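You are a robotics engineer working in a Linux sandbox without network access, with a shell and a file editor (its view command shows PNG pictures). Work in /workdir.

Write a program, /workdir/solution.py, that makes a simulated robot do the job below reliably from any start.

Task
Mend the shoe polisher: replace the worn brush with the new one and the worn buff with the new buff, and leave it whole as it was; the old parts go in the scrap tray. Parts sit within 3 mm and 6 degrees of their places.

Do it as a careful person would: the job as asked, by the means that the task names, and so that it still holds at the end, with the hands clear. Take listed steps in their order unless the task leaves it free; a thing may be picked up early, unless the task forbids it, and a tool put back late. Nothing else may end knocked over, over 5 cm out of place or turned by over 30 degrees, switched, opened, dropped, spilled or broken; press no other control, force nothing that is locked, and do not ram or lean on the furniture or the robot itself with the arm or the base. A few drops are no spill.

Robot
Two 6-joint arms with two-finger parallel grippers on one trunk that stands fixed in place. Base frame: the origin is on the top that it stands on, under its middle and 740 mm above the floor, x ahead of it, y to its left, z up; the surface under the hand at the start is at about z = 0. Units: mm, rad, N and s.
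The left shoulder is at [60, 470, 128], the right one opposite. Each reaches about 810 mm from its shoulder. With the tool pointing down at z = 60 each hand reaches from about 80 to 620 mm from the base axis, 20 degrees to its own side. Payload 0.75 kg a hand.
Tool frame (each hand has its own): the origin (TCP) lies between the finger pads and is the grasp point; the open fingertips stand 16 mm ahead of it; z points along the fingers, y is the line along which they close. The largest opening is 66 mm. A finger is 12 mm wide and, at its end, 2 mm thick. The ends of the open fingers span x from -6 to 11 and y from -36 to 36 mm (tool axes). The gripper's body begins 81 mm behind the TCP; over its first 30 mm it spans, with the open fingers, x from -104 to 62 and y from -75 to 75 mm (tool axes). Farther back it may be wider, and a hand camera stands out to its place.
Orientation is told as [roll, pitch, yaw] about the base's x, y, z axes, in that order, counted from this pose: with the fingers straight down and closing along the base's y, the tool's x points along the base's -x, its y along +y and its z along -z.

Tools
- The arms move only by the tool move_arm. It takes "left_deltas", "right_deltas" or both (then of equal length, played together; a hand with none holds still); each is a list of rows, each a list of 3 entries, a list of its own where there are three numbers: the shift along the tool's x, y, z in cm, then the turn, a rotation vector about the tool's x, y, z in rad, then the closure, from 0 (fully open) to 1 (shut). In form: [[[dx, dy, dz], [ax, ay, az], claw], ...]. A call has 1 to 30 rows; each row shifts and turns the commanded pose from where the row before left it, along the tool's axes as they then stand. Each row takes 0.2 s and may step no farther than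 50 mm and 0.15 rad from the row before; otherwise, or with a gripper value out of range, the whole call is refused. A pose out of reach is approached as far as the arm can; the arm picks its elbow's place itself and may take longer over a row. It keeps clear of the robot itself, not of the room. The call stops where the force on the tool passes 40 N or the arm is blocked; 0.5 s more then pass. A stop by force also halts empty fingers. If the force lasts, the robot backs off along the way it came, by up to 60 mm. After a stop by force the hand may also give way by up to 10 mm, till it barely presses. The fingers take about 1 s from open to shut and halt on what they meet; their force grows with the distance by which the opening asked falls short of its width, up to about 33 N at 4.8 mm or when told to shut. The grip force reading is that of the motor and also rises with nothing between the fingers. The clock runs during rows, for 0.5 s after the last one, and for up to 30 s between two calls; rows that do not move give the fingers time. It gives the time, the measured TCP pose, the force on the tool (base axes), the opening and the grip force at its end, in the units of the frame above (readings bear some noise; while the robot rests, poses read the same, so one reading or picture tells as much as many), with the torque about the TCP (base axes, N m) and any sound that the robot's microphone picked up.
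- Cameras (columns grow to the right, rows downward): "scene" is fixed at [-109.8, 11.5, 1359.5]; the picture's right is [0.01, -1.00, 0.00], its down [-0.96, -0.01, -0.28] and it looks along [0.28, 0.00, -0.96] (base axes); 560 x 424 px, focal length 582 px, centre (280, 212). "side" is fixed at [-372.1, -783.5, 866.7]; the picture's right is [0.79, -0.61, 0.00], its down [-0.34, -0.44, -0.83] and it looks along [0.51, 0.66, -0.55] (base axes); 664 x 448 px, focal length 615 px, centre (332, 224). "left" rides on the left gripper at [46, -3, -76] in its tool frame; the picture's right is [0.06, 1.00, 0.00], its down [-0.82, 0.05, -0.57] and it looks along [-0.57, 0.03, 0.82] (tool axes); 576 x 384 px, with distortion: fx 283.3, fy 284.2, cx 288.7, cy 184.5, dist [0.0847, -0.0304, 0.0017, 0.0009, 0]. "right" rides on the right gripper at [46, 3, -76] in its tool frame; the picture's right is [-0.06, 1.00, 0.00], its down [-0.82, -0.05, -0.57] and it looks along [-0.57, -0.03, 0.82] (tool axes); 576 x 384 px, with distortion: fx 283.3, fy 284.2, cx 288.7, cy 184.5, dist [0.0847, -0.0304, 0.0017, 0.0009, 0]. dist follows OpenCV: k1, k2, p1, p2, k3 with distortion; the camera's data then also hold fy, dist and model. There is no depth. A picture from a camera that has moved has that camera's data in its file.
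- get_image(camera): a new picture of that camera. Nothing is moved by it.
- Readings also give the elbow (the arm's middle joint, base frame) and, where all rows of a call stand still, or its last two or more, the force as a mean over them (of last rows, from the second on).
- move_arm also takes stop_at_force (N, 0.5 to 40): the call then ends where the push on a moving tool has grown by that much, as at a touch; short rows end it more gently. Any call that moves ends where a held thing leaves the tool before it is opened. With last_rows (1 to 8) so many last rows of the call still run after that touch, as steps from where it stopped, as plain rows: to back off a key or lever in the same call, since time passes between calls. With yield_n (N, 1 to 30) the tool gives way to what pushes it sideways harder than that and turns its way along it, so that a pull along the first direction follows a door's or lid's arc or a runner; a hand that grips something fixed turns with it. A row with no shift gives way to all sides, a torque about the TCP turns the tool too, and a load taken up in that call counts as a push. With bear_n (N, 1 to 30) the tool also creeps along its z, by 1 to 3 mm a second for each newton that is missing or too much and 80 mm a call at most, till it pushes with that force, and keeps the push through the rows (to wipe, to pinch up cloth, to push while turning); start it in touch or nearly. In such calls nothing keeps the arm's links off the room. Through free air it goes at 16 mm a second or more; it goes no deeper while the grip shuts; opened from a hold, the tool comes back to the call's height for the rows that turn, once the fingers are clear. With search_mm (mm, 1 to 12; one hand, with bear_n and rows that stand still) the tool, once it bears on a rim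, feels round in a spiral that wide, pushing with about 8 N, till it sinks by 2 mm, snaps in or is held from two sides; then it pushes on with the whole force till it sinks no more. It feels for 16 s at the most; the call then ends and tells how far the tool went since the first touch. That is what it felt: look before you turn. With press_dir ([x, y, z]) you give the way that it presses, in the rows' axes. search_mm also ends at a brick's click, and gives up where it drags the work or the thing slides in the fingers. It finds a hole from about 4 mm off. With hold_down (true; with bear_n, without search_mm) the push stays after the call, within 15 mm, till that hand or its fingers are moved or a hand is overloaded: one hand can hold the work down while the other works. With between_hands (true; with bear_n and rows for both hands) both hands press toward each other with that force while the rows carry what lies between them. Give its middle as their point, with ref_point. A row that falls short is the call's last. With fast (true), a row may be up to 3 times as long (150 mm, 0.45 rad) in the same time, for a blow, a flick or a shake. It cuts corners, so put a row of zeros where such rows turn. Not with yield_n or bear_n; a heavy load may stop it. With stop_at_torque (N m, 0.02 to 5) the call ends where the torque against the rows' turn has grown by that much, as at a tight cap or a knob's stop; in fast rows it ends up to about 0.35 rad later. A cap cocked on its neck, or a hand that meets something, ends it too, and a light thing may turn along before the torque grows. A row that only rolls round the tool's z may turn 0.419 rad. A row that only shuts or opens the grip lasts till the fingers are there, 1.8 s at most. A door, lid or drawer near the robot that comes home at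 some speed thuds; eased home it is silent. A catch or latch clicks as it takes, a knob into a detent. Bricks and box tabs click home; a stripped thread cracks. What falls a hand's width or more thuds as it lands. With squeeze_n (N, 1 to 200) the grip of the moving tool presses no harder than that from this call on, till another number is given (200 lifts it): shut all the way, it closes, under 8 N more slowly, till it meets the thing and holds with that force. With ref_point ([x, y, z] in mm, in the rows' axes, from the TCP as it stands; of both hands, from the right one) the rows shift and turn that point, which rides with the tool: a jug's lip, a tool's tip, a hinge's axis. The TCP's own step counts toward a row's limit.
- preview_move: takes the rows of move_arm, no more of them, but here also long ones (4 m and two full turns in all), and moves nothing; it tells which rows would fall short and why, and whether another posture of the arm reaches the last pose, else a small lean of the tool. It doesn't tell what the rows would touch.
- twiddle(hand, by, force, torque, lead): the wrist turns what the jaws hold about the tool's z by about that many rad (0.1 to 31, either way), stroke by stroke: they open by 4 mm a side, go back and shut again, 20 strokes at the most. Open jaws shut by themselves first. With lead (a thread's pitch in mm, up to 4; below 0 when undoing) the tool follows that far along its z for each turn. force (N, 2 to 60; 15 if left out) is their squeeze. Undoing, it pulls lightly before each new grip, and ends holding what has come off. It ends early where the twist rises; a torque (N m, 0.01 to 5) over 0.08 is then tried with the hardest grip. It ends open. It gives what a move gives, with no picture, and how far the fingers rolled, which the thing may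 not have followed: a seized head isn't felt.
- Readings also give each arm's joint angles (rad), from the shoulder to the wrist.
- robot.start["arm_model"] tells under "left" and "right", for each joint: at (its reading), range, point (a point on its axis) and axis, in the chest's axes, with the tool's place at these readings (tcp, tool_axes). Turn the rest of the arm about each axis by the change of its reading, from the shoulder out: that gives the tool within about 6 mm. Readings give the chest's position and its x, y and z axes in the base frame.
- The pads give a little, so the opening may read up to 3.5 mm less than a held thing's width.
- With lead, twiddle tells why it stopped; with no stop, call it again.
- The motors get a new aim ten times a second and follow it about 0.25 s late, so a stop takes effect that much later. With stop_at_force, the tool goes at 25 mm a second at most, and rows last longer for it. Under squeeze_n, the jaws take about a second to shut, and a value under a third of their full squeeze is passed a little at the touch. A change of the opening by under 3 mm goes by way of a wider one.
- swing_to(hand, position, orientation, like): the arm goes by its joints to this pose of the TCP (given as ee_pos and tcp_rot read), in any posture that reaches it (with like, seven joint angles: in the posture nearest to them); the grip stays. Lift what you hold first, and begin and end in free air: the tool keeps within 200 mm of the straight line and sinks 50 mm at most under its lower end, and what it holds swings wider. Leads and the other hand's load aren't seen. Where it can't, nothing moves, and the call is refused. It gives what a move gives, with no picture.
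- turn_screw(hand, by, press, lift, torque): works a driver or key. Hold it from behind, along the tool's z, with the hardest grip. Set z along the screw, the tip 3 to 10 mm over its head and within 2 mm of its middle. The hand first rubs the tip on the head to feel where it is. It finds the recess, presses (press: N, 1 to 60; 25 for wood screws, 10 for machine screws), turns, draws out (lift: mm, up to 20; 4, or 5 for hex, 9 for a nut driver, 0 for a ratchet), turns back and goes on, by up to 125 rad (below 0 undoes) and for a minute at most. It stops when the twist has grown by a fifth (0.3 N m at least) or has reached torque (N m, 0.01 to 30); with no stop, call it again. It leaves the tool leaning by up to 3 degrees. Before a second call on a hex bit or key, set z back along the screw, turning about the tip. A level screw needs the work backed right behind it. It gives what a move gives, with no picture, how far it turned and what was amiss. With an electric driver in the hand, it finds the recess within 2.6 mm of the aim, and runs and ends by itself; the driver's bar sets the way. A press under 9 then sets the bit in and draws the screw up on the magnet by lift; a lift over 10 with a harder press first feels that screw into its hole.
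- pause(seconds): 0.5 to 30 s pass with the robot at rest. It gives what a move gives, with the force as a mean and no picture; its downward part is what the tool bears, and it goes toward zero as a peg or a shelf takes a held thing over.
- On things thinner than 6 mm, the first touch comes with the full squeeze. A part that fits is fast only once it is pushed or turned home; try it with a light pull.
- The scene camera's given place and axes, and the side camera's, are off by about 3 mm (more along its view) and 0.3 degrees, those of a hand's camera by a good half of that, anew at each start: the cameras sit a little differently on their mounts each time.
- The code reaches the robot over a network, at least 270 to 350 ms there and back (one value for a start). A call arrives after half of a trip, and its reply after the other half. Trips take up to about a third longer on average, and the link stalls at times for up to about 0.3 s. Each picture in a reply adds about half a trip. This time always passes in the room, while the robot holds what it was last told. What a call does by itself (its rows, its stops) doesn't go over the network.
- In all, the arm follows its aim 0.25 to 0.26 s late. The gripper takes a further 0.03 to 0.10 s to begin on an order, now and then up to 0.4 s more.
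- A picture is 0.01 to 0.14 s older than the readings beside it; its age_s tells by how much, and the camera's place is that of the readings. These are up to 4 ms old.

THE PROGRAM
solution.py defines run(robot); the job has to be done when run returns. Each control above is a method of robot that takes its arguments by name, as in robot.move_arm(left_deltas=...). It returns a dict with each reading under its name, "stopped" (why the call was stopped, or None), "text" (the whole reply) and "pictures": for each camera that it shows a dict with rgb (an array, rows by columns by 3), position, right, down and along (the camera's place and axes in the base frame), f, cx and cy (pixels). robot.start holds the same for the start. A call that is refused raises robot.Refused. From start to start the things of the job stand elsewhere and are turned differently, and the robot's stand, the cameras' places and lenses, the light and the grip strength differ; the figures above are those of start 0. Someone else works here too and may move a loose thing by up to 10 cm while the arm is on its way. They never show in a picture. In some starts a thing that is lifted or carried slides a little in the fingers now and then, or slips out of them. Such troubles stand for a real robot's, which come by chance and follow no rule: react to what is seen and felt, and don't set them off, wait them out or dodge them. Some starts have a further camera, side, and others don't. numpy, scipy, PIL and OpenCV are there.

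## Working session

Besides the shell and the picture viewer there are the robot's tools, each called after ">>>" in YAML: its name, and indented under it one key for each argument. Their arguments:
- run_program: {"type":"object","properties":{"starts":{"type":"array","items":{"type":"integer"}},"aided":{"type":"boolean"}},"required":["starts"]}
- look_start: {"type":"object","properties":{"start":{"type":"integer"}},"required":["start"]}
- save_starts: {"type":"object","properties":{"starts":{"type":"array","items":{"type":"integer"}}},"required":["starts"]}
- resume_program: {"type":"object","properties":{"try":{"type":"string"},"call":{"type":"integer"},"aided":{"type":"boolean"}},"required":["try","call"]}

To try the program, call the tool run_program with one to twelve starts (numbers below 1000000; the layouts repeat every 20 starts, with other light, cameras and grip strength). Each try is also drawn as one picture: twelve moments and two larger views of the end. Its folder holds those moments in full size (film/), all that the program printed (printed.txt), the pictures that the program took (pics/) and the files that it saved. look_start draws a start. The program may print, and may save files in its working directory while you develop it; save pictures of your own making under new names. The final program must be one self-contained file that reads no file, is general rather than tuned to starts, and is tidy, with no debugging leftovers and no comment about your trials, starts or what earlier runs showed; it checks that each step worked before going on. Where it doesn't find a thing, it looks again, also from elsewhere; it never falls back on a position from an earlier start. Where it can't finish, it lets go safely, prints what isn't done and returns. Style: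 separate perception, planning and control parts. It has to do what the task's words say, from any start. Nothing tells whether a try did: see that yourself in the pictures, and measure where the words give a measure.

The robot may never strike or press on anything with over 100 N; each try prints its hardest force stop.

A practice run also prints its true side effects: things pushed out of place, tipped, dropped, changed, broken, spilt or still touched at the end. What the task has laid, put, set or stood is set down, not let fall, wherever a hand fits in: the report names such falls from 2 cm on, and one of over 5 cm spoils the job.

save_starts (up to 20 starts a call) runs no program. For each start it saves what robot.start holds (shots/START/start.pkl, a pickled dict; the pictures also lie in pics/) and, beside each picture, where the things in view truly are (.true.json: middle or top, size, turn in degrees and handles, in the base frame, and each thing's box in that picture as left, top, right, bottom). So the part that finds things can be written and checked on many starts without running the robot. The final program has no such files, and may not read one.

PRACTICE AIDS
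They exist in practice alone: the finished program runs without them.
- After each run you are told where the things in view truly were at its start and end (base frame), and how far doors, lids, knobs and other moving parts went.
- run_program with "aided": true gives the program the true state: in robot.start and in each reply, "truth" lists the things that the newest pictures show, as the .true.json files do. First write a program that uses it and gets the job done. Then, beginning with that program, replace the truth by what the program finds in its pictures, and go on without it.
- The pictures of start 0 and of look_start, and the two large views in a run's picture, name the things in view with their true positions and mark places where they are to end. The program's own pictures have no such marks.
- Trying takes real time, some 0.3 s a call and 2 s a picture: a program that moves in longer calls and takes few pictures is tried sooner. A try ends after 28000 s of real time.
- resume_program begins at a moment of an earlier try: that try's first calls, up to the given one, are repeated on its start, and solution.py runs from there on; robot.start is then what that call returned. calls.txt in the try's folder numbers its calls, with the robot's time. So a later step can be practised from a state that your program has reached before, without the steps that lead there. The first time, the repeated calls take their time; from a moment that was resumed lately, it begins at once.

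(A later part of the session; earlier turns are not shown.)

```bash
cd /workdir && cat src/j_job.py
```

```text
# =============================================================================
# The job
# =============================================================================
SURE = 0.42
"""The least score of an outline that counts as a sighting."""


class Job:
    def __init__(self, robot):
        self.robot = robot
        left, right = Arm(robot, "left"), Arm(robot, "right")
        self.room = Room([left.linkage.shoulder, right.linkage.shoulder])
        self.hands = [Hand(self.room, left, right), Hand(self.room, right, left)]
        self.stands = {name: Stand(picture) for name, picture in robot.start["pictures"].items()
                       if name in ("scene", "side")}
        self.overview, self.ends = None, []
        self.to_do = ["replacing the brush", "replacing the buff"]

    def do(self):
        self.take_stock()
        for end in self.ends:
            Repair(self, end).do()
            self.to_do.pop(0)

    def look_from(self, name):
        return View(self.robot.get_image(camera=name)["pictures"][name], self.stands[name])

    def rest(self, hand):
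        hand.travel(hand.plan.rest())

    def lookouts(self):
        """Fresh pictures of the bench: from the fixed cameras first, then from the hands."""
        for name in self.stands:
            yield self.look_from(name)
        for hand in self.hands:
            side = np.sign(hand.arm.linkage.shoulder[1])
            for x, y in itertools.product((230, 390), (60, 270)):
                view = hand.view_from(hand.plan.viewpoint(np.array([x, y * side, 0.0]), 430, 1.25))
                if view is not None:
                    yield view
            self.rest(hand)

    def find_figure(self, figure, height, name):
        for view in itertools.chain([self.overview], self.lookouts()):
            fit = figure.find(view, height)
            if fit.score > 0.4:
                return fit.pose
        raise Failure(f"the {name} is nowhere to be seen")

    def take_stock(self):
        """Find the things of the job, and calibrate the arms."""
        room = self.room
        for hand in self.hands:
            self.rest(hand)
        self.overview = self.look_from("scene")
        room.polisher = self.find_figure(POLISHER_FIGURE, AXIS_HEIGHT, "polisher")
        if room.polisher.axis[1] < 0:
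            room.polisher = room.polisher.flipped()
        room.tray = self.find_figure(TRAY_FIGURE, TRAY_HALF[0], "scrap tray")
        new = {name: Part("new " + name, WHEEL, None, WHEEL_FIGURES[colour])
               for name, colour in (("brush", "brown"), ("buff", "yellow"))}
        for part in new.values():
            place_in_cradle(part, self.find_figure(part.figure, CRADLED_HEIGHT, part.name))
        self.set_up_ends(["brush", "buff"], new)

        survey = Survey()
        survey.add(self.overview)
        for shift in (0, 40):
            for hand, end in zip(self.hands, self.ends):
                if survey.support.get(hand.arm.linkage, 0) < 6:
                    self.tour(hand, end.pose.moved(AHEAD * shift), survey)
            survey.adjust()
        fit = find_polisher(survey.views[1:], room.polisher)
        if fit.score < SURE or min(survey.support.get(hand.arm.linkage, 0) for hand in self.hands) < 4:
            raise Failure("the polisher cannot be located well enough")
        room.polisher = fit.pose
        room.tray = TRAY_FIGURE.match([self.overview], room.tray, 20, 0.1).pose
        for part in new.values():
            place_in_cradle(part, part.figure.match([self.overview], part.pose, 20, 0.2).pose)
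        left, right = (rim_lightness(survey.views, fit.pose.along(side * WHEEL.seat)) for side in (1, -1))
        self.set_up_ends(["brush", "buff"] if left >= right else ["buff", "brush"], new)
        self.ends.sort(key=lambda end: end.name != "brush")
        room.note_clutter(survey.points)

    def set_up_ends(self, names, new):
        poses = self.room.polisher, self.room.polisher.flipped()
        self.ends = [End(name, pose, new[name]) for name, pose in zip(names, poses)]
        self.room.parts = [part for end in self.ends for part in (end.worn, end.spacer, end.cap, end.new)]

    def tour(self, hand, end, survey):
        for pose in hand.plan.survey_poses(end):
            view = hand.view_from(pose)
            if view is not None:
                survey.add(view)
        self.rest(hand)

    def keep_up(self):
        """See whether someone has moved the tray or a new wheel."""
        view = self.look_from("scene")
        self.room.tray = followed(view, TRAY_FIGURE, self.room.tray)
        for end in self.ends:
            if end.new.cradle is not None and abs(end.new.pose.p[2] - CRADLED_HEIGHT) < 3:
                place_in_cradle(end.new, followed(view, end.new.figure, end.new.pose))
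        return view

    def stand_clear(self):
        """Put down whatever is still held, and take both hands away."""
        for hand in self.hands:
            try:
                if hand.arm.held is not None:
                    self.put_down(hand)
                self.rest(hand)
            except Mishap as mishap:
                print(f"The {hand.arm.side} hand is not clear: {mishap}.")

    def is_bare(self, points):
        """Whether the table was seen to be free at these points."""
        view = self.overview
        seen = view.sample(view.coloured("table").astype(np.float32), view.project(points * [1, 1, 0])[None])
        return bool(view.shows(points).all() and seen.mean() > 0.8)

    def check_hold(self, arm, watcher):
        """See, with the watching arm's camera, how the part sits in the arm's fingers."""
        part = arm.held
        fit = find_in_hand(watcher.look(), part.kind, part.pose, self.room.screens([part]))
        if fit.score > SURE:
            part.pose = regular(fit.pose, arm.pose)
            arm.hold = arm.pose.inverse() * part.pose

    def put_down(self, hand):
        """Set the held part down on a free spot of the table."""
        arm, part = hand.arm, hand.arm.held
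        side = np.sign(arm.linkage.shoulder[1]) * self.room.polisher.axis
        near = self.room.polisher.p + 150 * side - 110 * AHEAD
        tool = hand.plan.parking(near, self.is_bare) or hand.plan.parking(near, lambda points: True)
        if tool is None:
            raise Mishap(f"there is no room to put the {part.name} down")
        hand.travel(tool.moved(UP * 25))
        if part.kind is not WHEEL:
            self.check_hold(arm, arm)
        hand.set_down(0.0)
        hand.let_go()
        if part.kind is not WHEEL:
            part.pose = Pose(part.pose.p * [1, 1, 0] + UP * part.kind.half, np.eye(3))
        hand.line(arm.pose.along(-STANDOFF).moved(UP * 10))


def place_in_cradle(part, pose):
    part.pose, part.cradle = pose, pose.moved(UP * (13 - pose.p[2]))


def followed(view, figure, pose):
    """A thing's pose, changed only if the picture clearly shows it somewhere else."""
    evidence, area = figure.cover([view], pose, np.zeros((1, 3)))
    fit = figure.match([view], pose, 120, 0.6)
    return fit.pose if fit.score > max(evidence[0] / area + 0.06, 0.25) else pose


class Repair:
    """The work on one end of the shaft, by the hand on that side; the other hand lends its camera."""

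    def __init__(self, job, end):
        self.job, self.room, self.end = job, job.room, end
        self.hand, self.helper = job.hands if end.pose.axis[1] > 0 else job.hands[::-1]
        self.arm, self.plan = self.hand.arm, self.hand.plan

    def do(self):
        end = self.end
        self.job.rest(self.helper)
        for step, part in ((self.make_way, end.new), (self.park, end.cap), (self.park, end.spacer),
                           (self.make_way, end.new), (self.scrap, end.worn),
                           (self.mount, end.new), (self.mount, end.spacer), (self.mount, end.cap)):
            self.persist(step, part)
        self.job.rest(self.hand)

    def persist(self, step, part):
        for _ in range(6):
            try:
                return step(part)
            except Mishap as mishap:
                print(f"Trying again: {mishap}.")
        raise Failure(f"the {part.name} could not be handled")

    # -- finding ------------------------------------------------------------------------------
    def sight(self, part, view):
        """The part's pose, if the view shows it at or next to where it is thought to be."""
        screens = self.room.screens([part])
        if part.figure is not None:
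            fit = part.figure.match([view], part.pose, 14, 0.2)
        elif self.end.carries(part):
            fit = find_on_shaft([view], self.end, part, screens)
        else:
            fit = find_resting([view], part.kind, [part.pose], 14, screens)
        return fit.pose if fit.score > SURE else None

    def locate(self, part):
        """See where a part that was just let go has come to rest."""
        pose = self.sight(part, self.arm.look())
        if pose is None:
            self.seek(part)
        else:
            part.pose = pose

    def seek(self, part):
        """Look for a part that is not where it was thought to be."""
        part.lost, tried = True, []
        if self.seek_on_shaft(part):
            return
        for view in self.views_round(part.pose.p * [1, 1, 0]):
            for guess in self.candidates(part, view):
                if all(np.linalg.norm(guess.p - place) > 12 for place in tried):
                    tried.append(guess.p)
                    if self.confirm(part, guess, view):
                        return
        raise Failure(f"the {part.name} is nowhere to be seen")

    def view_of(self, target, distance, elevation, away=None):
        return self.hand.view_from(self.plan.viewpoint(target, distance, elevation, away))

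    def views_round(self, place):
        """Pictures of the table, from over this place outward."""
        for shift in grid(450, 170):
            if on_bench(place + shift):
                view = self.view_of(place + shift, 270, 1.2)
                if view is not None:
                    yield view

    def seek_on_shaft(self, part):
        end = self.end
        if Solid(end.pose.along(150), [30, 45]).distances(part.pose.p) > 0:
            return False
        view = self.view_of(end.pose.along(160).p, 170, 0.8, end.pose.axis)
        fit = view and find_on_shaft([view], end, part, self.room.screens([part]))
        if fit and fit.score > SURE:
            part.pose, part.lost = fit.pose, False
        return not part.lost

    def candidates(self, part, view):
        """Poses at which the view may show a lost part."""
        room, poses = self.room, []
        if part.figure is not None:
            fit = part.figure.find(view, CRADLED_HEIGHT)
            poses += [fit.pose] if fit.score > SURE else []
        for fit in find_strays(view, part.kind, room.floor, room.screens([part])):
            if fit.score > 0.5 and room.distances(fit.pose.p[None], [part])[0] > 5:
                poses.append(fit.pose)
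        return poses[:3]

    def confirm(self, part, guess, first_view):
        """Take a close look at a place where the lost part may be."""
        view = self.view_of(guess.p, 130 + 1.5 * part.kind.radius, 0.95)
        if view is None:
            return False
        if guess.p[2] == CRADLED_HEIGHT:
            fit = part.figure.match([first_view, view], guess, 20, 0.3)
            if fit.score > SURE:
                place_in_cradle(part, fit.pose)
        else:
            guesses = [guess] + resting_poses(part.kind, guess.p, self.room.floor(guess.p))
            fit = find_resting([first_view, view], part.kind, guesses, 20, self.room.screens([part]))
        if fit.score > SURE:
            part.pose, part.lost = fit.pose, False
        return not part.lost

    # -- taking -------------------------------------------------------------------------------
    def take_hold(self, part):
        """Find the part and shut the fingers on it."""
        hand, arm = self.hand, self.arm
        if arm.held is part:
            return
        arm.grip(66)
        for _ in range(4):
            if part.lost:
                self.seek(part)
            planned, tool = part.pose, self.plan.grasp(part, self.end.carries(part))
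            hand.travel(tool and tool.along(-STANDOFF))
            if part is self.end.worn and self.end.carries(part):
                break
            pose = self.sight(part, arm.look())
            if pose is None:
                part.lost = True
                continue
            shift, part.pose = np.linalg.norm(pose.p - part.pose.p), pose
            if shift < 10:
                break
        else:
            raise Mishap(f"the {part.name} keeps out of sight")
        tool = self.plan.grasp_like(part, planned, tool)
        arm.grip(opening_for(part.kind))
        hand.settle(tool.along(-STANDOFF), 3)
        hand.close_on(part, tool)

    def fetch(self, part):
        """Take the part and draw it off the shaft, or lift it from where it rests."""
        hand, end = self.hand, self.end
        self.take_hold(part)
        if end.carries(part):
            for more in (0, 8):
                out = PIN_TIP + 7 + part.kind.half - end.place_of(part.pose)
                if out > 3:
                    hand.line(self.arm.pose.moved(end.pose.axis * (out + more)), 5, limit=30, free=False)
            if end.carries(part):
                raise Mishap(f"the {part.name} does not come off")
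        elif part.pose.p[2] < 75:
            hand.line(self.arm.pose.moved(UP * (30 if part.kind is WHEEL else 20)), 8, free=False)

    # -- steps --------------------------------------------------------------------------------
    def make_way(self, part):
        """Slide the new wheel aside in its cradle if it stands in the way of the parts that come off."""
        self.job.keep_up()
        if np.linalg.norm(self.plan.way_making(self.end)) < 6:
            return
        self.take_hold(part)
        shift = self.plan.way_making(self.end)
        if np.any(shift):
            self.hand.line(self.arm.pose.moved(shift + 3 * unit(shift)), 4, limit=20, free=False)
        self.hand.let_go()
        place_in_cradle(part, Pose(part.pose.p, frame(level(part.pose.axis))))
        self.hand.withdraw()

    def park(self, part):
        self.fetch(part)
        self.job.put_down(self.hand)
        self.locate(part)

    def scrap(self, part):
        """Lay the worn wheel flat in the tray."""
        hand, arm, room = self.hand, self.arm, self.room
        self.fetch(part)
        tray = None
        while tray is not room.tray:
            tray = room.tray
            plan = self.plan.scrapping(part, arm.hold, self.tray_halves())
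            plan = plan or self.plan.scrapping(part, arm.hold, (-1, 1))
            if plan is None:
                raise Mishap("there is no room in the tray")
            tool, away, lying = plan
            hand.travel(tool.moved(UP * 45))
            self.job.keep_up()
        hand.settle(tool.moved(UP * 40), 2.0)
        hand.set_down(TRAY_FLOOR)
        hand.let_go(66)
        part.pose = lying
        hand.line(arm.pose.moved(away * 38), 6, free=False)
        hand.line(arm.pose.along(-20).moved(UP * 35))
        self.locate(part)
        if room.within_tray(part.pose.p) < 25:
            raise Mishap(f"the {part.name} is not in the tray")

    def tray_halves(self):
        """The halves of the tray that this hand may fill and still leave the other hand one that it can use."""
        waiting = [end.worn for end in self.job.ends if end is not self.end and end.carries(end.worn)]
        hold = hold_for(WHEEL, 0).inverse()
        return [half for half in (-1, 1) if all(self.helper.plan.scrapping(worn, hold, [-half]) for worn in waiting)]

    def mount(self, part):
        """Slide the part onto the shaft and push it home."""
        hand, arm, end, kind = self.hand, self.arm, self.end, part.kind
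        if kind is WHEEL:
            self.job.keep_up()
            watch = end.pose.along(PIN_TIP + 14).p
            self.helper.travel(self.helper.plan.viewpoint(watch, 375, 0.61, -end.pose.axis - 0.25 * AHEAD))
        self.fetch(part)
        plan = self.plan.mounting(end)
        if plan is None:
            self.job.put_down(hand)
            raise Mishap(f"the {part.name} is badly held")
        arm.hold, seat = plan
        before = seat.along(kind.short_of(PIN_TIP + 13))
        hand.travel(before * arm.hold.inverse())
        for aside in PROBES:
            self.job.check_hold(arm, self.helper.arm if kind is WHEEL else arm)
            offset = seat.R @ np.append(aside, 0)
            hand.settle(before.moved(offset) * arm.hold.inverse(), 1.5)
            if self.push_home(part, seat.moved(offset)):
                break
            hand.line(before * arm.hold.inverse(), 5, free=False)
        else:
            raise Mishap(f"the {part.name} does not go onto the shaft")
        hand.let_go()
        part.pose = end.pose.along(end.place_of(part.pose))
        hand.withdraw()
        pose = self.sight(part, arm.look())
        if pose is None or end.place_of(pose) > kind.seat + (1.5 if kind is CAP else 6):
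            raise Mishap(f"the {part.name} is not in its place")
        self.job.rest(self.helper)

    def push_home(self, part, seat):
        """Bring the held part over the pin and to its seat; tell whether it got there."""
        hand, arm, kind = self.hand, self.arm, part.kind
        tool = seat * arm.hold.inverse()

        def short():
            return self.end.place_of(part.pose) - kind.seat

        def push(aim, limit):
            hand.line(tool.moved(seat.axis * aim), 3, limit, free=False)

        gate = kind.short_of(PIN_TIP if kind is CAP else SHOULDER)
        if not hand.approach(tool.moved(seat.axis * (gate + 3.5)), 12):
            return False
        push(4 if kind is CAP else -2, 12)
        if short() > gate - 5 and not (kind is WHEEL and arm.feel_in(-seat.axis)):
            return False
        if kind is CAP:
            hand.press(-seat.axis, 22)
            return True
        if short() > 2:
            push(-2, 18)
        return short() < 3.5


PROBES = [(0, 0), (0, 0), (1.5, 0), (-1.5, 0), (0, 1.5), (0, -1.5)]


def run(robot):
    job = Job(robot)
    try:
        job.do()
    except (Failure, Mishap, robot.Refused) as trouble:
        print(f"Not done: {' and '.join(job.to_do)}, because {trouble}.")
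    job.stand_clear()
```

```bash
cd /workdir && cat src/d_survey.py src/e_fit.py src/f_figure.py
```

```text
# =============================================================================
# Perception: calibrating the arms on what their cameras see
# =============================================================================
class Survey:
    """Pictures of the room at rest, adjusted together to find the errors of their carriers."""

    def __init__(self):
        self.views, self.slopes, self.marks, self.links = [], [], [], []
        self.points = np.zeros((0, 3))
        self.support = {}

    def add(self, view):
        """Find the picture's features, and link them with those of the earlier pictures."""
        light = view.rgb.mean(2)
        mask = cv2.erode(((light > 0.3 * np.median(light)) & (view.covered == 0)).astype(np.uint8),
                         np.ones((5, 5)))
        spots, marks = cv2.SIFT_create(1800, 3, 0.008, 12).detectAndCompute(light.astype(np.uint8), mask)
        if len(spots) < 30:
            return
        marks = np.sqrt(marks / marks.sum(1, keepdims=True))
        slopes = view.slopes(np.array([spot.pt for spot in spots]) - 0.25)
        first, earlier = sum(map(len, self.slopes)), 0
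        for old_slopes, old_marks in zip(self.slopes, self.marks):
            likeness = marks @ old_marks.T
            two = np.sqrt(np.maximum(1 - np.partition(likeness, -2, axis=1)[:, -2:], 0))
            new = np.flatnonzero(two[:, 1] < 0.77 * two[:, 0])
            old = likeness[new].argmax(1)
            if len(new) >= 12:
                _, agree = cv2.findEssentialMat(slopes[new], old_slopes[old], np.eye(3),
                                                cv2.RANSAC, 0.999, 1.2 / view.focal[0])
                if agree is not None and agree.sum() >= 12:
                    self.links.append(np.column_stack([first + new, earlier + old])[agree[:, 0] > 0])
            earlier += len(old_slopes)
        self.views.append(view)
        self.slopes.append(slopes)
        self.marks.append(marks)

    def _tracks(self):
        """For each sighting of a linked feature: its picture, its point and its slopes."""
        pictures = np.repeat(np.arange(len(self.views)), [len(s) for s in self.slopes])
        links = np.vstack(self.links)
        graph = sparse.coo_matrix((np.ones(len(links)), links.T), shape=(len(pictures),) * 2)
        _, points = connected_components(graph, directed=False)
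        sizes = np.bincount(points)
        distinct = np.bincount(np.unique(points * len(self.views) + pictures) // len(self.views))
        keep = ((sizes > 1) & (sizes == distinct))[points]
        return pictures[keep], np.unique(points[keep], return_inverse=True)[1], np.vstack(self.slopes)[keep]

    def _rates(self, carriers):
        """How each camera's pose changes with each error."""
        rows = []
        for view in self.views:
            row = []
            for carrier in carriers:
                block = np.zeros((6, len(carrier.errors)))
                for i, step in enumerate(np.diag(carrier.spread * 0.01) if carrier is view.carrier else ()):
                    moved = carrier.true_camera(view.joints, carrier.errors + step)
                    block[:, i] = view.pose.step_to(moved) / step[i]
                row.append(block)
            rows.append(np.hstack(row))
        return np.array(rows)

    def adjust(self):
        """Bundle adjustment of the carriers' errors and the points; the table is put at z = 0."""
        if not self.links:
            return
        picture, point, slopes = self._tracks()
        carriers = list(dict.fromkeys(view.carrier for view in self.views))
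        spread = np.concatenate([carrier.spread for carrier in carriers])
        focal = np.array([view.focal[0] for view in self.views])[picture]
        per_point = sparse.csr_matrix((np.ones(len(point)), (point, np.arange(len(point)))))

        def summed(values):
            return (per_point @ values.reshape(len(values), -1)).reshape((-1,) + values.shape[1:])

        for stage, blur in enumerate(np.repeat([20, 10, 5, 2.5, 1.2, 0.7], 4)):
            eyes = np.array([view.pose.p for view in self.views])[picture]
            axes = np.array([view.pose.R for view in self.views])[picture]
            if stage % 4 == 0 and blur > 2:
                rays = np.einsum("nij,nj->ni", axes, np.column_stack([slopes, np.ones(len(slopes))]))
                rays /= np.linalg.norm(rays, axis=1, keepdims=True)
                across = 1.001 * np.eye(3) - rays[:, :, None] * rays[:, None]
                places = np.linalg.solve(summed(across), summed(across @ (eyes + 350 * rays)[..., None]))[..., 0]
            sight = places[point] - eyes
            seen = np.einsum("nji,nj->ni", axes, sight)
            depth = np.maximum(seen[:, 2:], 20)
            miss = (slopes - seen[:, :2] / depth) * focal[:, None]
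            misfit = np.linalg.norm(miss, axis=1) / blur
            weight = ((seen[:, 2] > 30) / (1 + misfit ** 2) ** (2 if blur < 2 else 1) / blur ** 2)[:, None, None]
            lens = np.concatenate([np.broadcast_to(np.eye(2), (len(seen), 2, 2)),
                                   -(seen[:, :2] / depth)[..., None]], 2) * (focal[:, None] / depth)[..., None]
            by_point = lens @ axes.transpose(0, 2, 1)
            by_error = np.concatenate([-by_point, by_point @ cross_matrices(sight)], 2) @ self._rates(carriers)[picture]

            weighted = (weight * by_point).transpose(0, 2, 1)
            firmness = summed(weighted @ by_point) + np.eye(3) / 150 ** 2
            pull = summed(weighted @ miss[..., None])
            if blur < 5:
                on_table = 0.2 / (2 * blur) ** 2 / (1 + (places[:, 2] / (2 * blur)) ** 2) ** 2
                firmness[:, 2, 2] += on_table
                pull[:, 2, 0] -= on_table * places[:, 2]
            coupling = summed(weighted @ by_error)
            follow = np.linalg.solve(firmness, coupling)
            flat, flat_follow = (weight * by_error).reshape(-1, len(spread)), follow.reshape(-1, len(spread))
            errors = np.concatenate([carrier.errors for carrier in carriers])
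            step = np.linalg.solve(
                flat.T @ by_error.reshape(flat.shape) - coupling.reshape(flat_follow.shape).T @ flat_follow
                + np.diag(spread ** -2.0),
                flat.T @ miss.ravel() - flat_follow.T @ pull.ravel() - errors / spread ** 2)
            places += np.linalg.solve(firmness, pull)[..., 0] - follow @ step
            for carrier in carriers:
                carrier.errors, step = carrier.errors + step[:len(carrier.errors)], step[len(carrier.errors):]
            for view in self.views:
                view.place()

        sound = misfit < 1.5
        sharp = np.linalg.eigvalsh(firmness)[:, 0] > 1 / 5 ** 2
        self.points = places[(np.bincount(point, sound) >= 3) & sharp]
        counts = np.bincount(picture, sound, len(self.views))
        self.support = {carrier: sum(count >= 25 for count, view in zip(counts, self.views) if view.carrier is carrier)
                        for carrier in carriers}


# =============================================================================
# Perception: fitting the outline of a known body
# =============================================================================
class Turned:
    """A body of revolution about its z axis.

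    profile: (z, radius) corners with z rising; rings: (z, radius) of circles that show
    as lines; fuzzy: ranges of z whose outline is too rough to be of use; red: whether only
    edges with red on their inner side can belong to it.
    """

    def __init__(self, profile, rings=(), fuzzy=(), red=False):
        self.profile = np.array(profile, float)
        self.profile[:, 0] += np.arange(len(profile)) * 1e-4
        self.rings, self.fuzzy, self.red = list(rings), list(fuzzy), red
        steps = np.diff(self.profile, axis=0)
        self.normals = np.column_stack([-steps[:, 1], steps[:, 0]]) / np.hypot(*steps.T)[:, None]

    def contains(self, points, skin=0.35):
        z, radius = points[..., 2], np.hypot(points[..., 0], points[..., 1])
        limit = np.minimum(*(np.interp(z + dz, *self.profile.T, left=0, right=0) for dz in (-skin, skin)))
        return radius < limit - skin

    def hides(self, points, eye):
        """Which points the body hides from the eye (all in its own frame)."""
        sight = eye - points
        reach = np.linalg.norm(sight, axis=1, keepdims=True)
        steps = np.minimum(np.geomspace(1.5, 220, 44)[None, :], reach)
        return self.contains(points[:, None] + (sight / reach)[:, None] * steps[..., None]).any(1)

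    def contour(self, eye, spacing):
        """Points on the lines seen from the eye, and the steps along those lines."""
        points, steps = [], []
        off_axis, bearing = np.hypot(eye[0], eye[1]), np.arctan2(eye[1], eye[0])

        def facing(z, radius, normal, angles):
            return normal[0] * (eye[2] - z) + normal[1] * (off_axis * np.cos(angles - bearing) - radius)

        def add_arc(z, radius, keep=None):
            count = int(max(12, 2 * np.pi * radius / spacing))
            angles = np.arange(count) * 2 * np.pi / count
            angles = angles if keep is None else angles[keep(angles)]
            c, s = np.cos(angles), np.sin(angles)
            points.append(np.column_stack([radius * c, radius * s, z + 0 * c]))
            steps.append(np.column_stack([-s, c, 0 * c]) * 2 * np.pi * radius / count)

        for z, radius in self.rings:
            add_arc(z, radius)
        for i, (start, end, normal) in enumerate(zip(self.profile, self.profile[1:], self.normals)):
            z, radius = start
            on_ring = any(np.hypot(z - rz, radius - rr) < 0.05 for rz, rr in self.rings)
            if i and radius > 0 and not on_ring:
                before = self.normals[i - 1]
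                if before[0] * normal[1] - before[1] * normal[0] < 0:
                    add_arc(z, radius, lambda a: facing(z, radius, before, a) * facing(z, radius, normal, a) < 0)
            cosine = (normal[0] * (z - eye[2]) + normal[1] * radius) / max(normal[1] * off_axis, 1e-9)
            if abs(cosine) < 1:
                count = int(max(1, np.linalg.norm(end - start) / spacing))
                shares = (np.arange(count)[:, None] + 0.5) / count
                for angle in bearing + np.array([-1, 1]) * np.arccos(cosine):
                    lift = np.array([[0, 0, 1], [np.cos(angle), np.sin(angle), 0]])
                    points.append((start + shares * (end - start)) @ lift)
                    steps.append(np.tile((end - start) @ lift / count, (count, 1)))
        points, steps = np.vstack(points), np.vstack(steps)
        keep = ~self.hides(points, eye)
        for low, high in self.fuzzy:
            keep &= (points[:, 2] < low) | (points[:, 2] > high) | (np.hypot(*points[:, :2].T) < 30)
        return points[keep], steps[keep]


class Outline:
    """The lines of a body at some pose as one view shows them."""

    def __init__(self, view, body, pose, screens=(), density=2.5):
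        eye = view.pose.p
        points, steps = body.contour(pose.local(eye), density * view.pixel_size(pose.p))
        placed = pose.apply(points)
        keep = view.shows(placed)
        for screen, at in screens:
            keep &= ~screen.hides(at.local(placed), at.local(eye))
        self.whole = len(points)
        self.points, self.placed = points[keep], placed[keep]
        self.pixels = view.project(self.placed)
        along = (view.project(self.placed + 0.01 * steps[keep] @ pose.R.T) - self.pixels) * 100
        self.lengths = np.linalg.norm(along, axis=1) + 1e-9
        self.tangents = along / self.lengths[:, None]
        self.normals = self.tangents[:, ::-1] * [1, -1]
        self.normals[np.sum((self.pixels - view.project(pose.p)) * self.normals, 1) < 0] *= -1
        self.red = body.red

    def rates(self, view, pose):
        """How far each point moves along its normal as the body is shifted and turned."""
        arms = self.placed - pose.p
        motions = np.array([0 * arms + e for e in np.eye(3)] + [np.cross(e, arms) for e in np.eye(3)])
        return ((view.project(self.placed + 1e-3 * motions) - self.pixels) * self.normals).sum(2).T * 1e3

    def nearest_edges(self, view, window):
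        """How far along its normal each point has its edge, and how clear that edge is (0 to 1)."""
        offsets = np.arange(-window - 1.5, window + 1.6, 0.5)
        grid = (self.pixels[:, None, None] + offsets[None, :, None, None] * self.normals[:, None, None]
                + np.array([-1.5, 0, 1.5])[None, None, :, None] * self.tangents[:, None, None])
        patch = view.sample(view.tones, grid, cv2.INTER_CUBIC)
        light = patch[..., 0].mean((1, 2))[:, None] + 20
        strip = patch.mean(2)
        across = np.linalg.norm(strip[:, 2:] - strip[:, :-2], axis=2) / light
        along = np.linalg.norm(patch[:, 1:-1, 2] - patch[:, 1:-1, 0], axis=2) / 3 / light
        before, here, after = across[:, :-2], across[:, 1:-1], across[:, 2:]
        clear = np.sqrt(np.maximum(here ** 2 - 4 * along[:, 1:-1] ** 2, 0))
        clear = clear / (clear + 0.04) * ((here >= before) & (here > after))
        offsets = offsets[2:-2]
        if self.red:
            inside, outside = (view.sample(view.redness, grid[:, 2:-2, 1] + step * self.normals[:, None])
                               for step in (-2, 2))
            clear *= np.clip(inside / 0.5, 0, 1) * np.clip((inside - outside) / 0.3, 0.35, 1)
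        best = np.argmax(clear * np.exp(-0.5 * (offsets / (0.7 * window)) ** 2), 1)
        pick = np.arange(len(best)), best
        bend = np.minimum(before[pick] - 2 * here[pick] + after[pick], -1e-9)
        return offsets[best] + np.clip(0.25 * (before[pick] - after[pick]) / bend, -0.25, 0.25), clear[pick]


class Fit:
    """A fitted pose; score is the share of the outline that lies on clear edges."""

    def __init__(self, pose, score, length):
        self.pose, self.score, self.length = pose, score, length


def refine(views, body, start, prior, slack, screens=(), windows=(5, 4, 3, 2, 2, 1.5, 1.5)):
    """Draw the body's outline onto the pictures' edges.

    slack: how far the pose may well lie from the prior (along its x, y, z, then about them).
    """
    pose, axes = start, np.kron(np.eye(2), prior.R)
    stiffness = axes @ np.diag(np.asarray(slack, float) ** -2) @ axes.T
    for window in windows:
        rows = []
        for view in views:
            outline = Outline(view, body, pose, screens)
            if len(outline.points) >= 8:
                rows.append(np.column_stack([*outline.nearest_edges(view, window), outline.lengths,
                                             outline.rates(view, pose)]))
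        if not rows:
            return Fit(pose, 0.0, 0.0)
        rows = np.vstack(rows)
        (offsets, clear, lengths), rates = rows[:, :3].T, rows[:, 3:]
        drift, step = prior.step_to(pose), np.zeros(6)
        for _ in range(4):
            misfit = (offsets - rates @ step) / (0.35 * window)
            weights = 0.25 * lengths * clear ** 2 / (1 + misfit ** 2)
            step = np.linalg.solve(rates.T @ (rates * weights[:, None]) + stiffness,
                                   rates.T @ (weights * offsets) - stiffness @ drift)
        pose = pose.nudged(step)
    agree = clear * np.exp(-0.5 * ((offsets - rates @ step) / 0.8) ** 2)
    return Fit(pose, float(agree @ lengths / lengths.sum()), float(lengths.sum()))


def sweep(view, body, guesses, reach, plane=None, screens=(), keep=5):
    """The poses within reach of some guess whose outlines match the picture best.

    The guesses slide in the plane with the given normal, else across the line of sight.
    """
    found = []
    for guess in guesses:
        outline = Outline(view, body, guess, screens, density=4)
        if len(outline.points) < max(10, 0.3 * outline.whole):
            continue
        maps = view.edge_maps()
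        span = int(reach / view.pixel_size(guess.p)) + 1
        angles = np.arctan2(outline.normals[:, 1], outline.normals[:, 0])
        layers = np.round(angles / np.pi * len(maps)).astype(int) % len(maps)
        total = np.zeros((2 * span + 1, 2 * span + 1), np.float32)
        for layer, (u, v), length in zip(layers, np.round(outline.pixels).astype(int), outline.lengths):
            u0, v0 = max(u - span, 0), max(v - span, 0)
            patch = maps[layer, v0:v + span + 1, u0:u + span + 1]
            row, column = v0 - v + span, u0 - u + span
            total[row:row + patch.shape[0], column:column + patch.shape[1]] += length * patch
        total = cv2.GaussianBlur(total / outline.lengths.sum(), (0, 0), 0.8)
        middle = outline.placed.mean(0)
        normal = view.pose.axis if plane is None else plane
        for _ in range(2):
            _, score, _, (u, v) = cv2.minMaxLoc(total)
            cv2.circle(total, (u, v), 6, 0, -1)
            ray = view.rays(view.project(middle) + [u - span, v - span])[0]
            shift = view.pose.p + ray * ((middle - view.pose.p) @ normal) / (ray @ normal) - middle
            if np.linalg.norm(shift) < 2 * reach:
                found.append((score, guess.moved(shift)))
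    found.sort(key=lambda entry: -entry[0])
    return [pose for _, pose in found[:keep]]


def locate(views, body, guesses, reach, slack, plane=None, screens=(), prior=None):
    """Find a body that lies within reach of one of the guesses."""
    best = Fit(guesses[0], 0.0, 0.0)
    for view in views[-2:]:
        for start in sweep(view, body, guesses, reach, plane, screens):
            fit = refine(views, body, start, prior or start, slack, screens)
            best = max(best, fit, key=lambda entry: entry.score)
    return best


# =============================================================================
# Perception: finding a thing by its colours
# =============================================================================
class Figure:
    """Convex pieces, each a colour and its corners, about a level z axis with x pointing up."""

    def __init__(self, *pieces):
        self.pieces = pieces

    def cover(self, views, pose, shifts):
        """For each shift of the pose, the evidence within the pieces' silhouettes; and their area."""
        evidence, area = np.zeros(len(shifts)), 1e-6
        for view, (colour, corners) in itertools.product(views, self.pieces):
            placed = pose.apply(corners)
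            if view.pose.local(placed)[:, 2].min() < 45:
                continue
            hull = placed[cv2.convexHull(view.project(placed).astype(np.float32), returnPoints=False)[:, 0]]
            ring = np.vstack([np.linspace(a, b, int(np.linalg.norm(b - a) / 4) + 1, endpoint=False)
                              for a, b in zip(hull, np.roll(hull, -1, 0))])
            pixels = view.project(ring + shifts[:, None])
            rise = (np.roll(pixels[..., 1], -1, 1) - np.roll(pixels[..., 1], 1, 1)) / 2
            rise *= view.pixel_size(pose.p) ** 2
            evidence += (view.sample(view.running_sums(colour), pixels + 1) * rise).sum(1)
            area += pixels[0, :, 0] @ rise[0]
        return evidence, area

    def match(self, views, guess, reach, swing):
        """The best pose within reach of the guess, and turned by no more than swing from it."""
        for _ in range(5):
            shifts, best = grid(reach, reach / 6), None
            for angle in np.linspace(-swing, swing, 2 * int(max(2, swing / 0.09)) + 1):
                turned = guess.nudged(np.array([0, 0, 0, 0, 0, angle]))
                evidence, area = self.cover(views, turned, shifts)
                evidence -= 1e-3 * (np.linalg.norm(shifts, axis=1) + 50 * abs(angle))
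                if best is None or evidence.max() > best[0]:
                    best = evidence.max(), area, turned.moved(shifts[evidence.argmax()])
            guess, reach, swing = best[2], reach / 2.5, min(swing / 2, 0.12)
        return Fit(guess, best[0] / best[1], best[1])

    def find(self, view, height):
        """The best match anywhere on the bench."""
        colour, corners = self.pieces[0]
        _, length, width = np.ptp(corners, axis=0)
        places = view.blobs(view.coloured(colour), height, 0.12 * length * width)[:4]
        fits = [self.match([view], Pose(place, frame([0, 1, 0])), 0.35 * max(length, width), np.pi / 2)
                for place in places]
        return max(fits, key=lambda fit: fit.score, default=Fit(None, 0.0, 0.0))


def drum_corners(radius, low, high):
    return np.vstack([circle(radius, low), circle(radius, high)])


def box_corners(*ranges):
    return np.array(list(itertools.product(*ranges)), float)


POLISHER_FIGURE = Figure(
    ("green", np.vstack([drum_corners(50, -55, 55), drum_corners(30, -75, 75),
                         box_corners((-90, -85), (-56, 56), (-66, 66))])),
    ("red", drum_corners(14, 152, 176)), ("red", drum_corners(14, -176, -152)))
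TRAY_FIGURE = Figure(("red", np.vstack([box_corners((-15, 15), (-60, 60), (-145, 145)),
                                        box_corners((-15, 15), (-67.5, 67.5), (-138, 138))])))
WHEEL_FIGURES = {colour: Figure((colour, drum_corners(54, -18, 18))) for colour in ("brown", "yellow")}
```

```bash
cd /workdir; cat dev/tail.py dev/mock.py dev/mockall.sh dev/brief.py dev/moves.py dev/replay.py dev/fits.py dev/ed.py; ls runs
```

```text
# ---------------- dev only ----------------
import pickle, time as _time, traceback
np.set_printoptions(precision=1, suppress=True, linewidth=200)
LOG = []; FITS = []; _out = open('trace.txt', 'w')
def say(*a): print(*a, file=_out, flush=True)
class Rec:
    def __init__(s, robot): s.robot = robot; s.start = robot.start; s.Refused = robot.Refused; LOG.append(('start', {}, dict(robot.start)))
    def __getattr__(s, n):
        def f(**kw):
            r = getattr(s.robot, n)(**kw); LOG.append((n, kw, dict(r)))
            if n == 'move_arm':
                side = 'left' if 'left_deltas' in kw else 'right'
                extra = [l for l in r['text'].split('\n') if l and not l.startswith(('left', 'right', 'time', 'chest', 'stops so far'))]
                if r['stopped'] or extra or 'stop_at_force' in kw:
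                    say('      #%d' % (len(LOG) - 1), side[0], 'lim', kw.get('stop_at_force'), 'F', r[side + '_contact_force'], 'w', r[side + '_grip_width'], [l.replace('the force on the tool changed by as much as was asked', 'FORCE').split('; the commanded')[0] for l in extra] or '')
            return r
        return f
def _f(x):
    if isinstance(x, Pose): return 'P%s a%s' % (x.p.round(1), (x.axis * 100).round())
    if isinstance(x, Fit): return 'fit %.2f L%d %s' % (x.score, x.length, _f(x.pose))
    if isinstance(x, Part): return x.name
    if isinstance(x, tuple): return ' '.join(map(_f, x))
    return str(x)
def _trace(owner, name, before=False, after=None):
    g = owner if isinstance(owner, dict) else None
    old = g[name] if g else getattr(owner, name)
    def new(*a, **k):
        if before: say('#%d' % (len(LOG) - 1), name, *[x.name for x in a if isinstance(x, Part)])
        r = old(*a, **k)
        if after: after(r, *a, **k)
        return r
    if g: g[name] = new
    else: setattr(owner, name, new)
_look = Arm.look
def _look2(self):
    v = _look(self); v.call = len(LOG) - 1; v.truth = LOG[-1][2].get('truth'); return v
Arm.look = _look2
_lf = Job.look_from
def _lf2(self, name):
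    v = _lf(self, name); v.call = len(LOG) - 1; v.truth = LOG[-1][2].get('truth'); return v
Job.look_from = _lf2
def _note(name, views, body, fit, screens=(), ref=None):
    v = views[-1]
    say('   ', name, '#%d' % v.call, _f(fit), '' if ref is None else 'd%s %.1fdeg' % (ref.local(fit.pose.p).round(1), np.degrees(angle_between(ref.axis, fit.pose.axis))))
    FITS.append((name, v.call, fit.score, Outline(v, body, fit.pose, screens).pixels, v.project(fit.pose.p)))
for _n in ('make_way', 'park', 'scrap', 'mount', 'seek'): _trace(Repair, _n, True)
_G = globals()
_trace(_G, 'find_on_shaft', after=lambda r, views, end, part, screens: _note('shaft', views, part.kind.body, r, screens, end.pose.along(part.kind.seat)))
_trace(_G, 'find_in_hand', after=lambda r, view, kind, expected, screens=(): _note('hand', [view], kind.body, r, screens, expected))
_trace(_G, 'find_resting', after=lambda r, views, kind, guesses, reach, screens: _note('rest', views, kind.body, r, screens, guesses[0]))
_trace(_G, 'find_polisher', after=lambda r, views, guess: _note('polisher', views, WHOLE_POLISHER, r, (), guess))
_trace(_G, 'rim_lightness', after=lambda r, *a: say('    rim', round(r, 2)))
_trace(Figure, 'match', after=lambda r, s, views, guess, reach, swing: (reach < 30 or np.linalg.norm(r.pose.p - guess.p) > 6) and say('    figure', s.pieces[0][0], '#%d' % views[-1].call, _f(r), (r.pose.p - guess.p).round(1)))
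_trace(Survey, 'adjust', after=lambda r, s: say('    survey', len(s.points), [int(x) for x in s.support.values()], *[(c.errors * np.where(c.spread < 0.1, 1e3, 1)).round() for c in s.support]))
_trace(Hand, 'close_on', after=lambda r, s, part, tool: say('    closed #%d' % (len(LOG) - 1), part.name, 'w', s.arm.opening, 'miss', tool.local(s.arm.pose.p).round(1), 'q', s.arm.joints.round(1)))
_trace(Hand, 'set_down', after=lambda r, s, floor: say('    set_down', _f(s.arm.held.pose), 'gap %.1f' % (s.arm.held.pose.p[2] - s.arm.held.kind.depth_below(s.arm.held.pose) - floor), 'q', s.arm.joints.round(1)))
_trace(_G, 'find_strays', after=lambda r, view, *a: say('    strays #%d' % view.call, *[_f(f) for f in r[:3]]))
_trace(Repair, 'confirm', after=lambda r, s, part, guess, v: say('    confirm', r, _f(guess)))
_trace(Repair, 'push_home', after=lambda r, s, part, seat: say('    pushed', r, seat.local(part.pose.p).round(1), 'sag', (s.arm.sag * [1,1,1,1e3,1e3,1e3]).round(1)))
_trace(Planner, 'way_making', after=lambda r, s, end: say('    way', r))
_run = run
_print = print
def print(*a, **k):
    _print(*a, **k)
    if 'file' not in k: _print('!! #%d' % (len(LOG) - 1), *a, file=_out, flush=True)
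def run(robot):
    t = _time.time()
    try: _run(Rec(robot))
    except Exception: print(traceback.format_exc())
    finally:
        say('real', round(_time.time() - t)); pickle.dump(LOG, open('log.pkl', 'wb')); pickle.dump(FITS, open('fits.pkl', 'wb'))
# kinematic mock: planning on all layouts with perfect perception
exec(open('/workdir/dev/sh.py').read())
class Mock:
    Refused=type('Refused',(Exception,),{})
    def __init__(s,st):
        s.start=st; s.k={n:Linkage(st,n) for n in('left','right')}; s.q={n:s.k[n].zero.copy() for n in s.k}; s.w={n:66. for n in s.k}
        s.cmd={n:s.k[n].unfold(s.q[n])[0] for n in s.k}; s.job=None; s.rows=0; s.calls=0; s.path=[]
    def move_arm(s,left_deltas=None,right_deltas=None,**kw):
        n='left' if left_deltas else 'right'; s.calls+=1
        for d,a,c in left_deltas or right_deltas:
            p=s.cmd[n]; s.cmd[n]=Pose(p.p+p.R@np.array(d)*10,p.R@turn(a)); s.q[n]=s.k[n].solve(s.cmd[n],s.q[n]); s.rows+=1
            s.path.append((n,s.q[n].copy()))
        w=66*(1-c)
        if c==1:
            part=min(s.job.room.parts,key=lambda t:np.linalg.norm(t.pose.p-s.cmd[n].p)-(0 if t is not s.job.hands[n=='right'].arm.held else 999)-(43 if t.kind is WHEEL else 0)+(99 if t.kind is WHEEL and abs(t.pose.local(s.cmd[n].p)[2])>10 else 0)); w=part.kind.width-1
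        s.w[n]=w; r={'stopped':None,'heard':'snap','left_contact_force':[0,0,0],'right_contact_force':[0,0,0]}
        for m in s.k:
            t=s.k[m].unfold(s.q[m])[0]; q=np.zeros(7); q[s.k[m].moving]=s.q[m]
            r.update({m+'_ee_pos':t.p,m+'_tcp_rot':Rotation.from_matrix(t.R@TOOL_DOWN).as_euler('xyz'),m+'_joint angles':q,m+'_grip_width':s.w[m]})
        return r
Arm.look=lambda s:None
Job.keep_up=lambda s:None
Job.look_from=lambda s,n:s.overview
Repair.sight=lambda s,part,view:part.pose
Job.check_hold=lambda s,*a:True
Repair.watch_hold=lambda s:True
PLAY=PLAY*0
def setup(i,edit=None):
    st,T,V=shot(i); r=Mock(st); job=Job(r); r.job=job; room=job.room

    job.overview=V['scene']
    room.polisher=Pose(T['c'],frame([0,1,0]))
    tr=T.get('scrap tray',{'centre':T['c']*[1,1,0]+[170,0,15],'yaw':-90}); room.tray=Pose(tr['centre'],frame(heading(np.radians(tr['yaw']))))
    new={n:Part('new '+n,WHEEL,None,WHEEL_FIGURES[c]) for n,c in(('brush','brown'),('buff','yellow'))}
    for p in new.values(): place_in_cradle(p,Pose(T[p.name]['centre'],frame(heading(np.radians(T[p.name]['yaw']+90)))))
    if edit: edit(room,new)
    job.set_up_ends(['brush','buff'],new)
    c=T['c']; room.note_clutter(np.array([[c[0]+253+0.54*z,c[1]+y,z] for z in range(20,266,20) for y in range(-190,191,20)]))
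    for h in job.hands: job.rest(h)
    job.is_bare=lambda pts: bool(np.all(pts[:,1]<c[1]+470) and np.all(pts[:,0]<c[0]+240))
    return job,r
notes=[]
_sd=Hand.set_down
def sd(s,floor):
    tool=s.arm.pose
    notes.append('%s@%d,%d a%s q%s'%(s.arm.held.name.split()[-1][:3],tool.p[0],tool.p[1],(tool.axis[:2]*10).round().astype(int),s.arm.joints[3:].round(1))); return _sd(s,floor)
Hand.set_down=sd
if __name__=='__main__':
  for i in (map(int,sys.argv[1:]) if sys.argv[1:] else range(20)):
    t=time.time(); job,r=setup(i); notes.clear(); print('layout',i,job.room.polisher.p[:2],[e.new.pose.p[:2].round() for e in job.ends],'survey',[len(h.plan.survey_poses(e.pose)) for h,e in zip(job.hands,job.ends)])
    try:
        for e in job.ends: Repair(job,e).do()
    except (Failure,Mishap) as e: print('  FAILED',e)
    print('  ',r.calls,'calls',r.rows,'rows %.0fs'%(time.time()-t),' | '.join(notes),flush=True)
cd /workdir; export OMP_NUM_THREADS=1 OPENBLAS_NUM_THREADS=1
(timeout 560 python3 dev/mock.py 0 1 2 3 4 5 6 7 8 9 > v/m1.txt 2>&1 &  timeout 560 python3 dev/mock.py 10 11 12 13 14 15 16 17 18 19 > v/m2.txt 2>&1; wait); cat v/m1.txt v/m2.txt | uniq -c | cut -c7- | sed 's/array//g'
# brief.py RUNNO [start ...] : noteworthy lines of the traces
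import sys,glob,re
for d in sorted(glob.glob(f'/workdir/runs/{sys.argv[1]}_start*'),key=lambda d:int(d.split('start')[1])):
    if sys.argv[2:] and d.split('start')[1] not in sys.argv[2:]: continue
    print('==',d.split('/')[-1]); step=''
    for l in open(d+'/trace.txt'):
        l=l.rstrip(); s=l.strip(); show=False
        if re.match(r'#\d+ (make_way|park|scrap|mount)',l): step=l; continue
        m=re.search(r'fit (\d\.\d+)',s)
        if s.startswith(('!!','strays','confirm','pushed False','Trace','File')) or 'seek' in s: show=True
        elif s.startswith(('shaft','hand','rest','polisher')) and m:
            dd=[float(x) for x in re.search(r'd\[([^\]]*)\]',s).group(1).split()]; ang=float(re.search(r'([\d.]+)deg',s).group(1))
            show=float(m.group(1))<0.55 or (max(map(abs,dd))>(9 if s.startswith(('rest','pol')) else 3)) or ang>6
        elif s.startswith('figure') and m and step: show=float(m.group(1))<0.6
        elif s.startswith('way') and not s.startswith('way [0. 0. 0.]'): show=True
        elif s.startswith('#') and ('lim' in s):
            ex=s[s.index(' w ')+3:]
            show=('stopped' in ex and not ('FORCE' in ex and ('lim 8' in s or 'lim 12' in s))) or ('[' in ex and 'stopped' not in ex and not re.search(r"\['heard: (pop|snap)'\]",ex))
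        elif s.startswith('set_down'): show=abs(float(re.search(r'gap (-?[\d.]+)',s).group(1)))>4
        elif s.startswith('closed'): show=max(abs(float(x)) for x in re.search(r'miss \[([^\]]*)\]',s).group(1).split())>2.5
        if show:
            if step and step!='-': print(step); step='-'
            print('   ',s[:230])
# moves.py RUN a b : commanded against achieved (readings)
exec(open('/workdir/dev/vt.py').read())
L=pickle.load(open(f'/workdir/runs/{sys.argv[1]}/log.pkl','rb')); a,b=map(int,sys.argv[2:4]); last=L[0][2]
K={n:Linkage(last,n) for n in('left','right')}
for i,(n,kw,r) in enumerate(L):
    if n=='move_arm':
        s='left' if 'left_deltas' in kw else 'right'
        if a<=i<=b:
            p0=tool_reading(last,s); p=p0
            for d,w,c in kw[s+'_deltas']: p=Pose(p.p+p.R@np.array(d)*10,p.R@turn(w))
            p1=tool_reading(r,s); q0,q1=(K[s].solve(t,np.array(x[s+'_joint angles'])[K[s].moving]) for t,x in((p0,last),(p1,r))); qc=K[s].solve(p,q1)
            print(i,s[0],len(kw[s+'_deltas']),'cmd',(p.p-p0.p).round(1),'got',(p1.p-p0.p).round(1),'dq cmd',((qc-q0)*1e3).round().astype(int),'got',((q1-q0)*1e3).round().astype(int),'F',r[s+'_contact_force'],'w',r[s+'_grip_width'],'STOP' if r['stopped'] else '')
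        last=r
exec(open('/workdir/dev/vt.py').read())
class Stop(BaseException): pass
class Replay:
    Refused=type('Refused',(Exception,),{})
    def __init__(s,run,upto=None):
        s.L=pickle.load(open(f'/workdir/runs/{run}/log.pkl','rb')); s.start=s.L[0][2]; s.i=0; s.upto=upto or len(s.L)-1
    def __getattr__(s,n):
        def f(**kw):
            if s.i>=s.upto: raise Stop()
            s.i+=1; m,k,r=s.L[s.i]
            if m!=n: print('diverged at',s.i,m,n); raise Stop()
            return r
        return f
def replay(run,upto=None):
    r=Replay(run,upto); job=Job(r)
    try: job.do()
    except Stop: pass
    except (Failure,Mishap) as e: print('ended',e)
    return job,r
# fits.py RUN call call ... [-s size] : zoomed overlays of the traced fits
import sys,pickle,numpy as np
from PIL import Image,ImageDraw
a=sys.argv[1:]; size=170; cols=4; sc=2.4
if '-s' in a: i=a.index('-s'); size=int(a[i+1]); sc=410/size; del a[i:i+2]
run=a[0]; L=pickle.load(open(f'/workdir/runs/{run}/log.pkl','rb')); F=pickle.load(open(f'/workdir/runs/{run}/fits.pkl','rb')); ims=[]
for c in map(int,a[1:]):
    n,kw,r=L[c]; rgb=r['pictures'][kw['camera']]['rgb']; fs=[f for f in F if f[1]==c]
    u,v=(fs[-1][4] if fs else (288,192)); x0,y0=int(u-size/2),int(v-size/2)
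    im=Image.fromarray((255*(rgb/255)**0.7).astype('uint8')).crop((x0,y0,x0+size,y0+size)).resize((int(size*sc),)*2,Image.BICUBIC); d=ImageDraw.Draw(im)
    for k,f in enumerate(fs[-3:]):
        for p in f[3]: d.point(((p[0]+.5-x0)*sc,(p[1]+.5-y0)*sc),fill=[(0,255,255),(255,0,255),(255,255,0)][k])
    d.text((2,2),'#%d '%c+' '.join('%s %.2f'%(f[0],f[2]) for f in fs[-3:]),fill=(255,255,255)); ims.append(im)
W=ims[0].width; m=Image.new('RGB',(W*min(cols,len(ims)),W*((len(ims)+cols-1)//cols)))
for k,i in enumerate(ims): m.paste(i,((k%cols)*W,(k//cols)*W))
m.save('/workdir/v/a.png')
def sub(f,a,b):
    s=open('/workdir/src/'+f).read(); assert s.count(a)==1,(f,a,s.count(a)); open('/workdir/src/'+f,'w').write(s.replace(a,b))
def between(f,a,b,new):
    s=open('/workdir/src/'+f).read(); assert s.count(a)==1,(f,a,s.count(a)); i=s.index(a); j=s.index(b,i+1) if b else len(s)
    open('/workdir/src/'+f,'w').write(s[:i]+new+s[j:])
002_start0
003_start0
003_start3
004_start0
005_start0
006_start0
007_start0
008_start7
009_start0
010_start0
011_start0
012_start0
013_start0
014_start0
014_start1
015_start0
015_start1
015_start10
015_start11
015_start18
015_start2
015_start3
015_start5
016_start10
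016_start12
016_start13
016_start14
016_start15
016_start16
016_start2
016_start4
016_start6
016_start7
016_start8
016_start9
```

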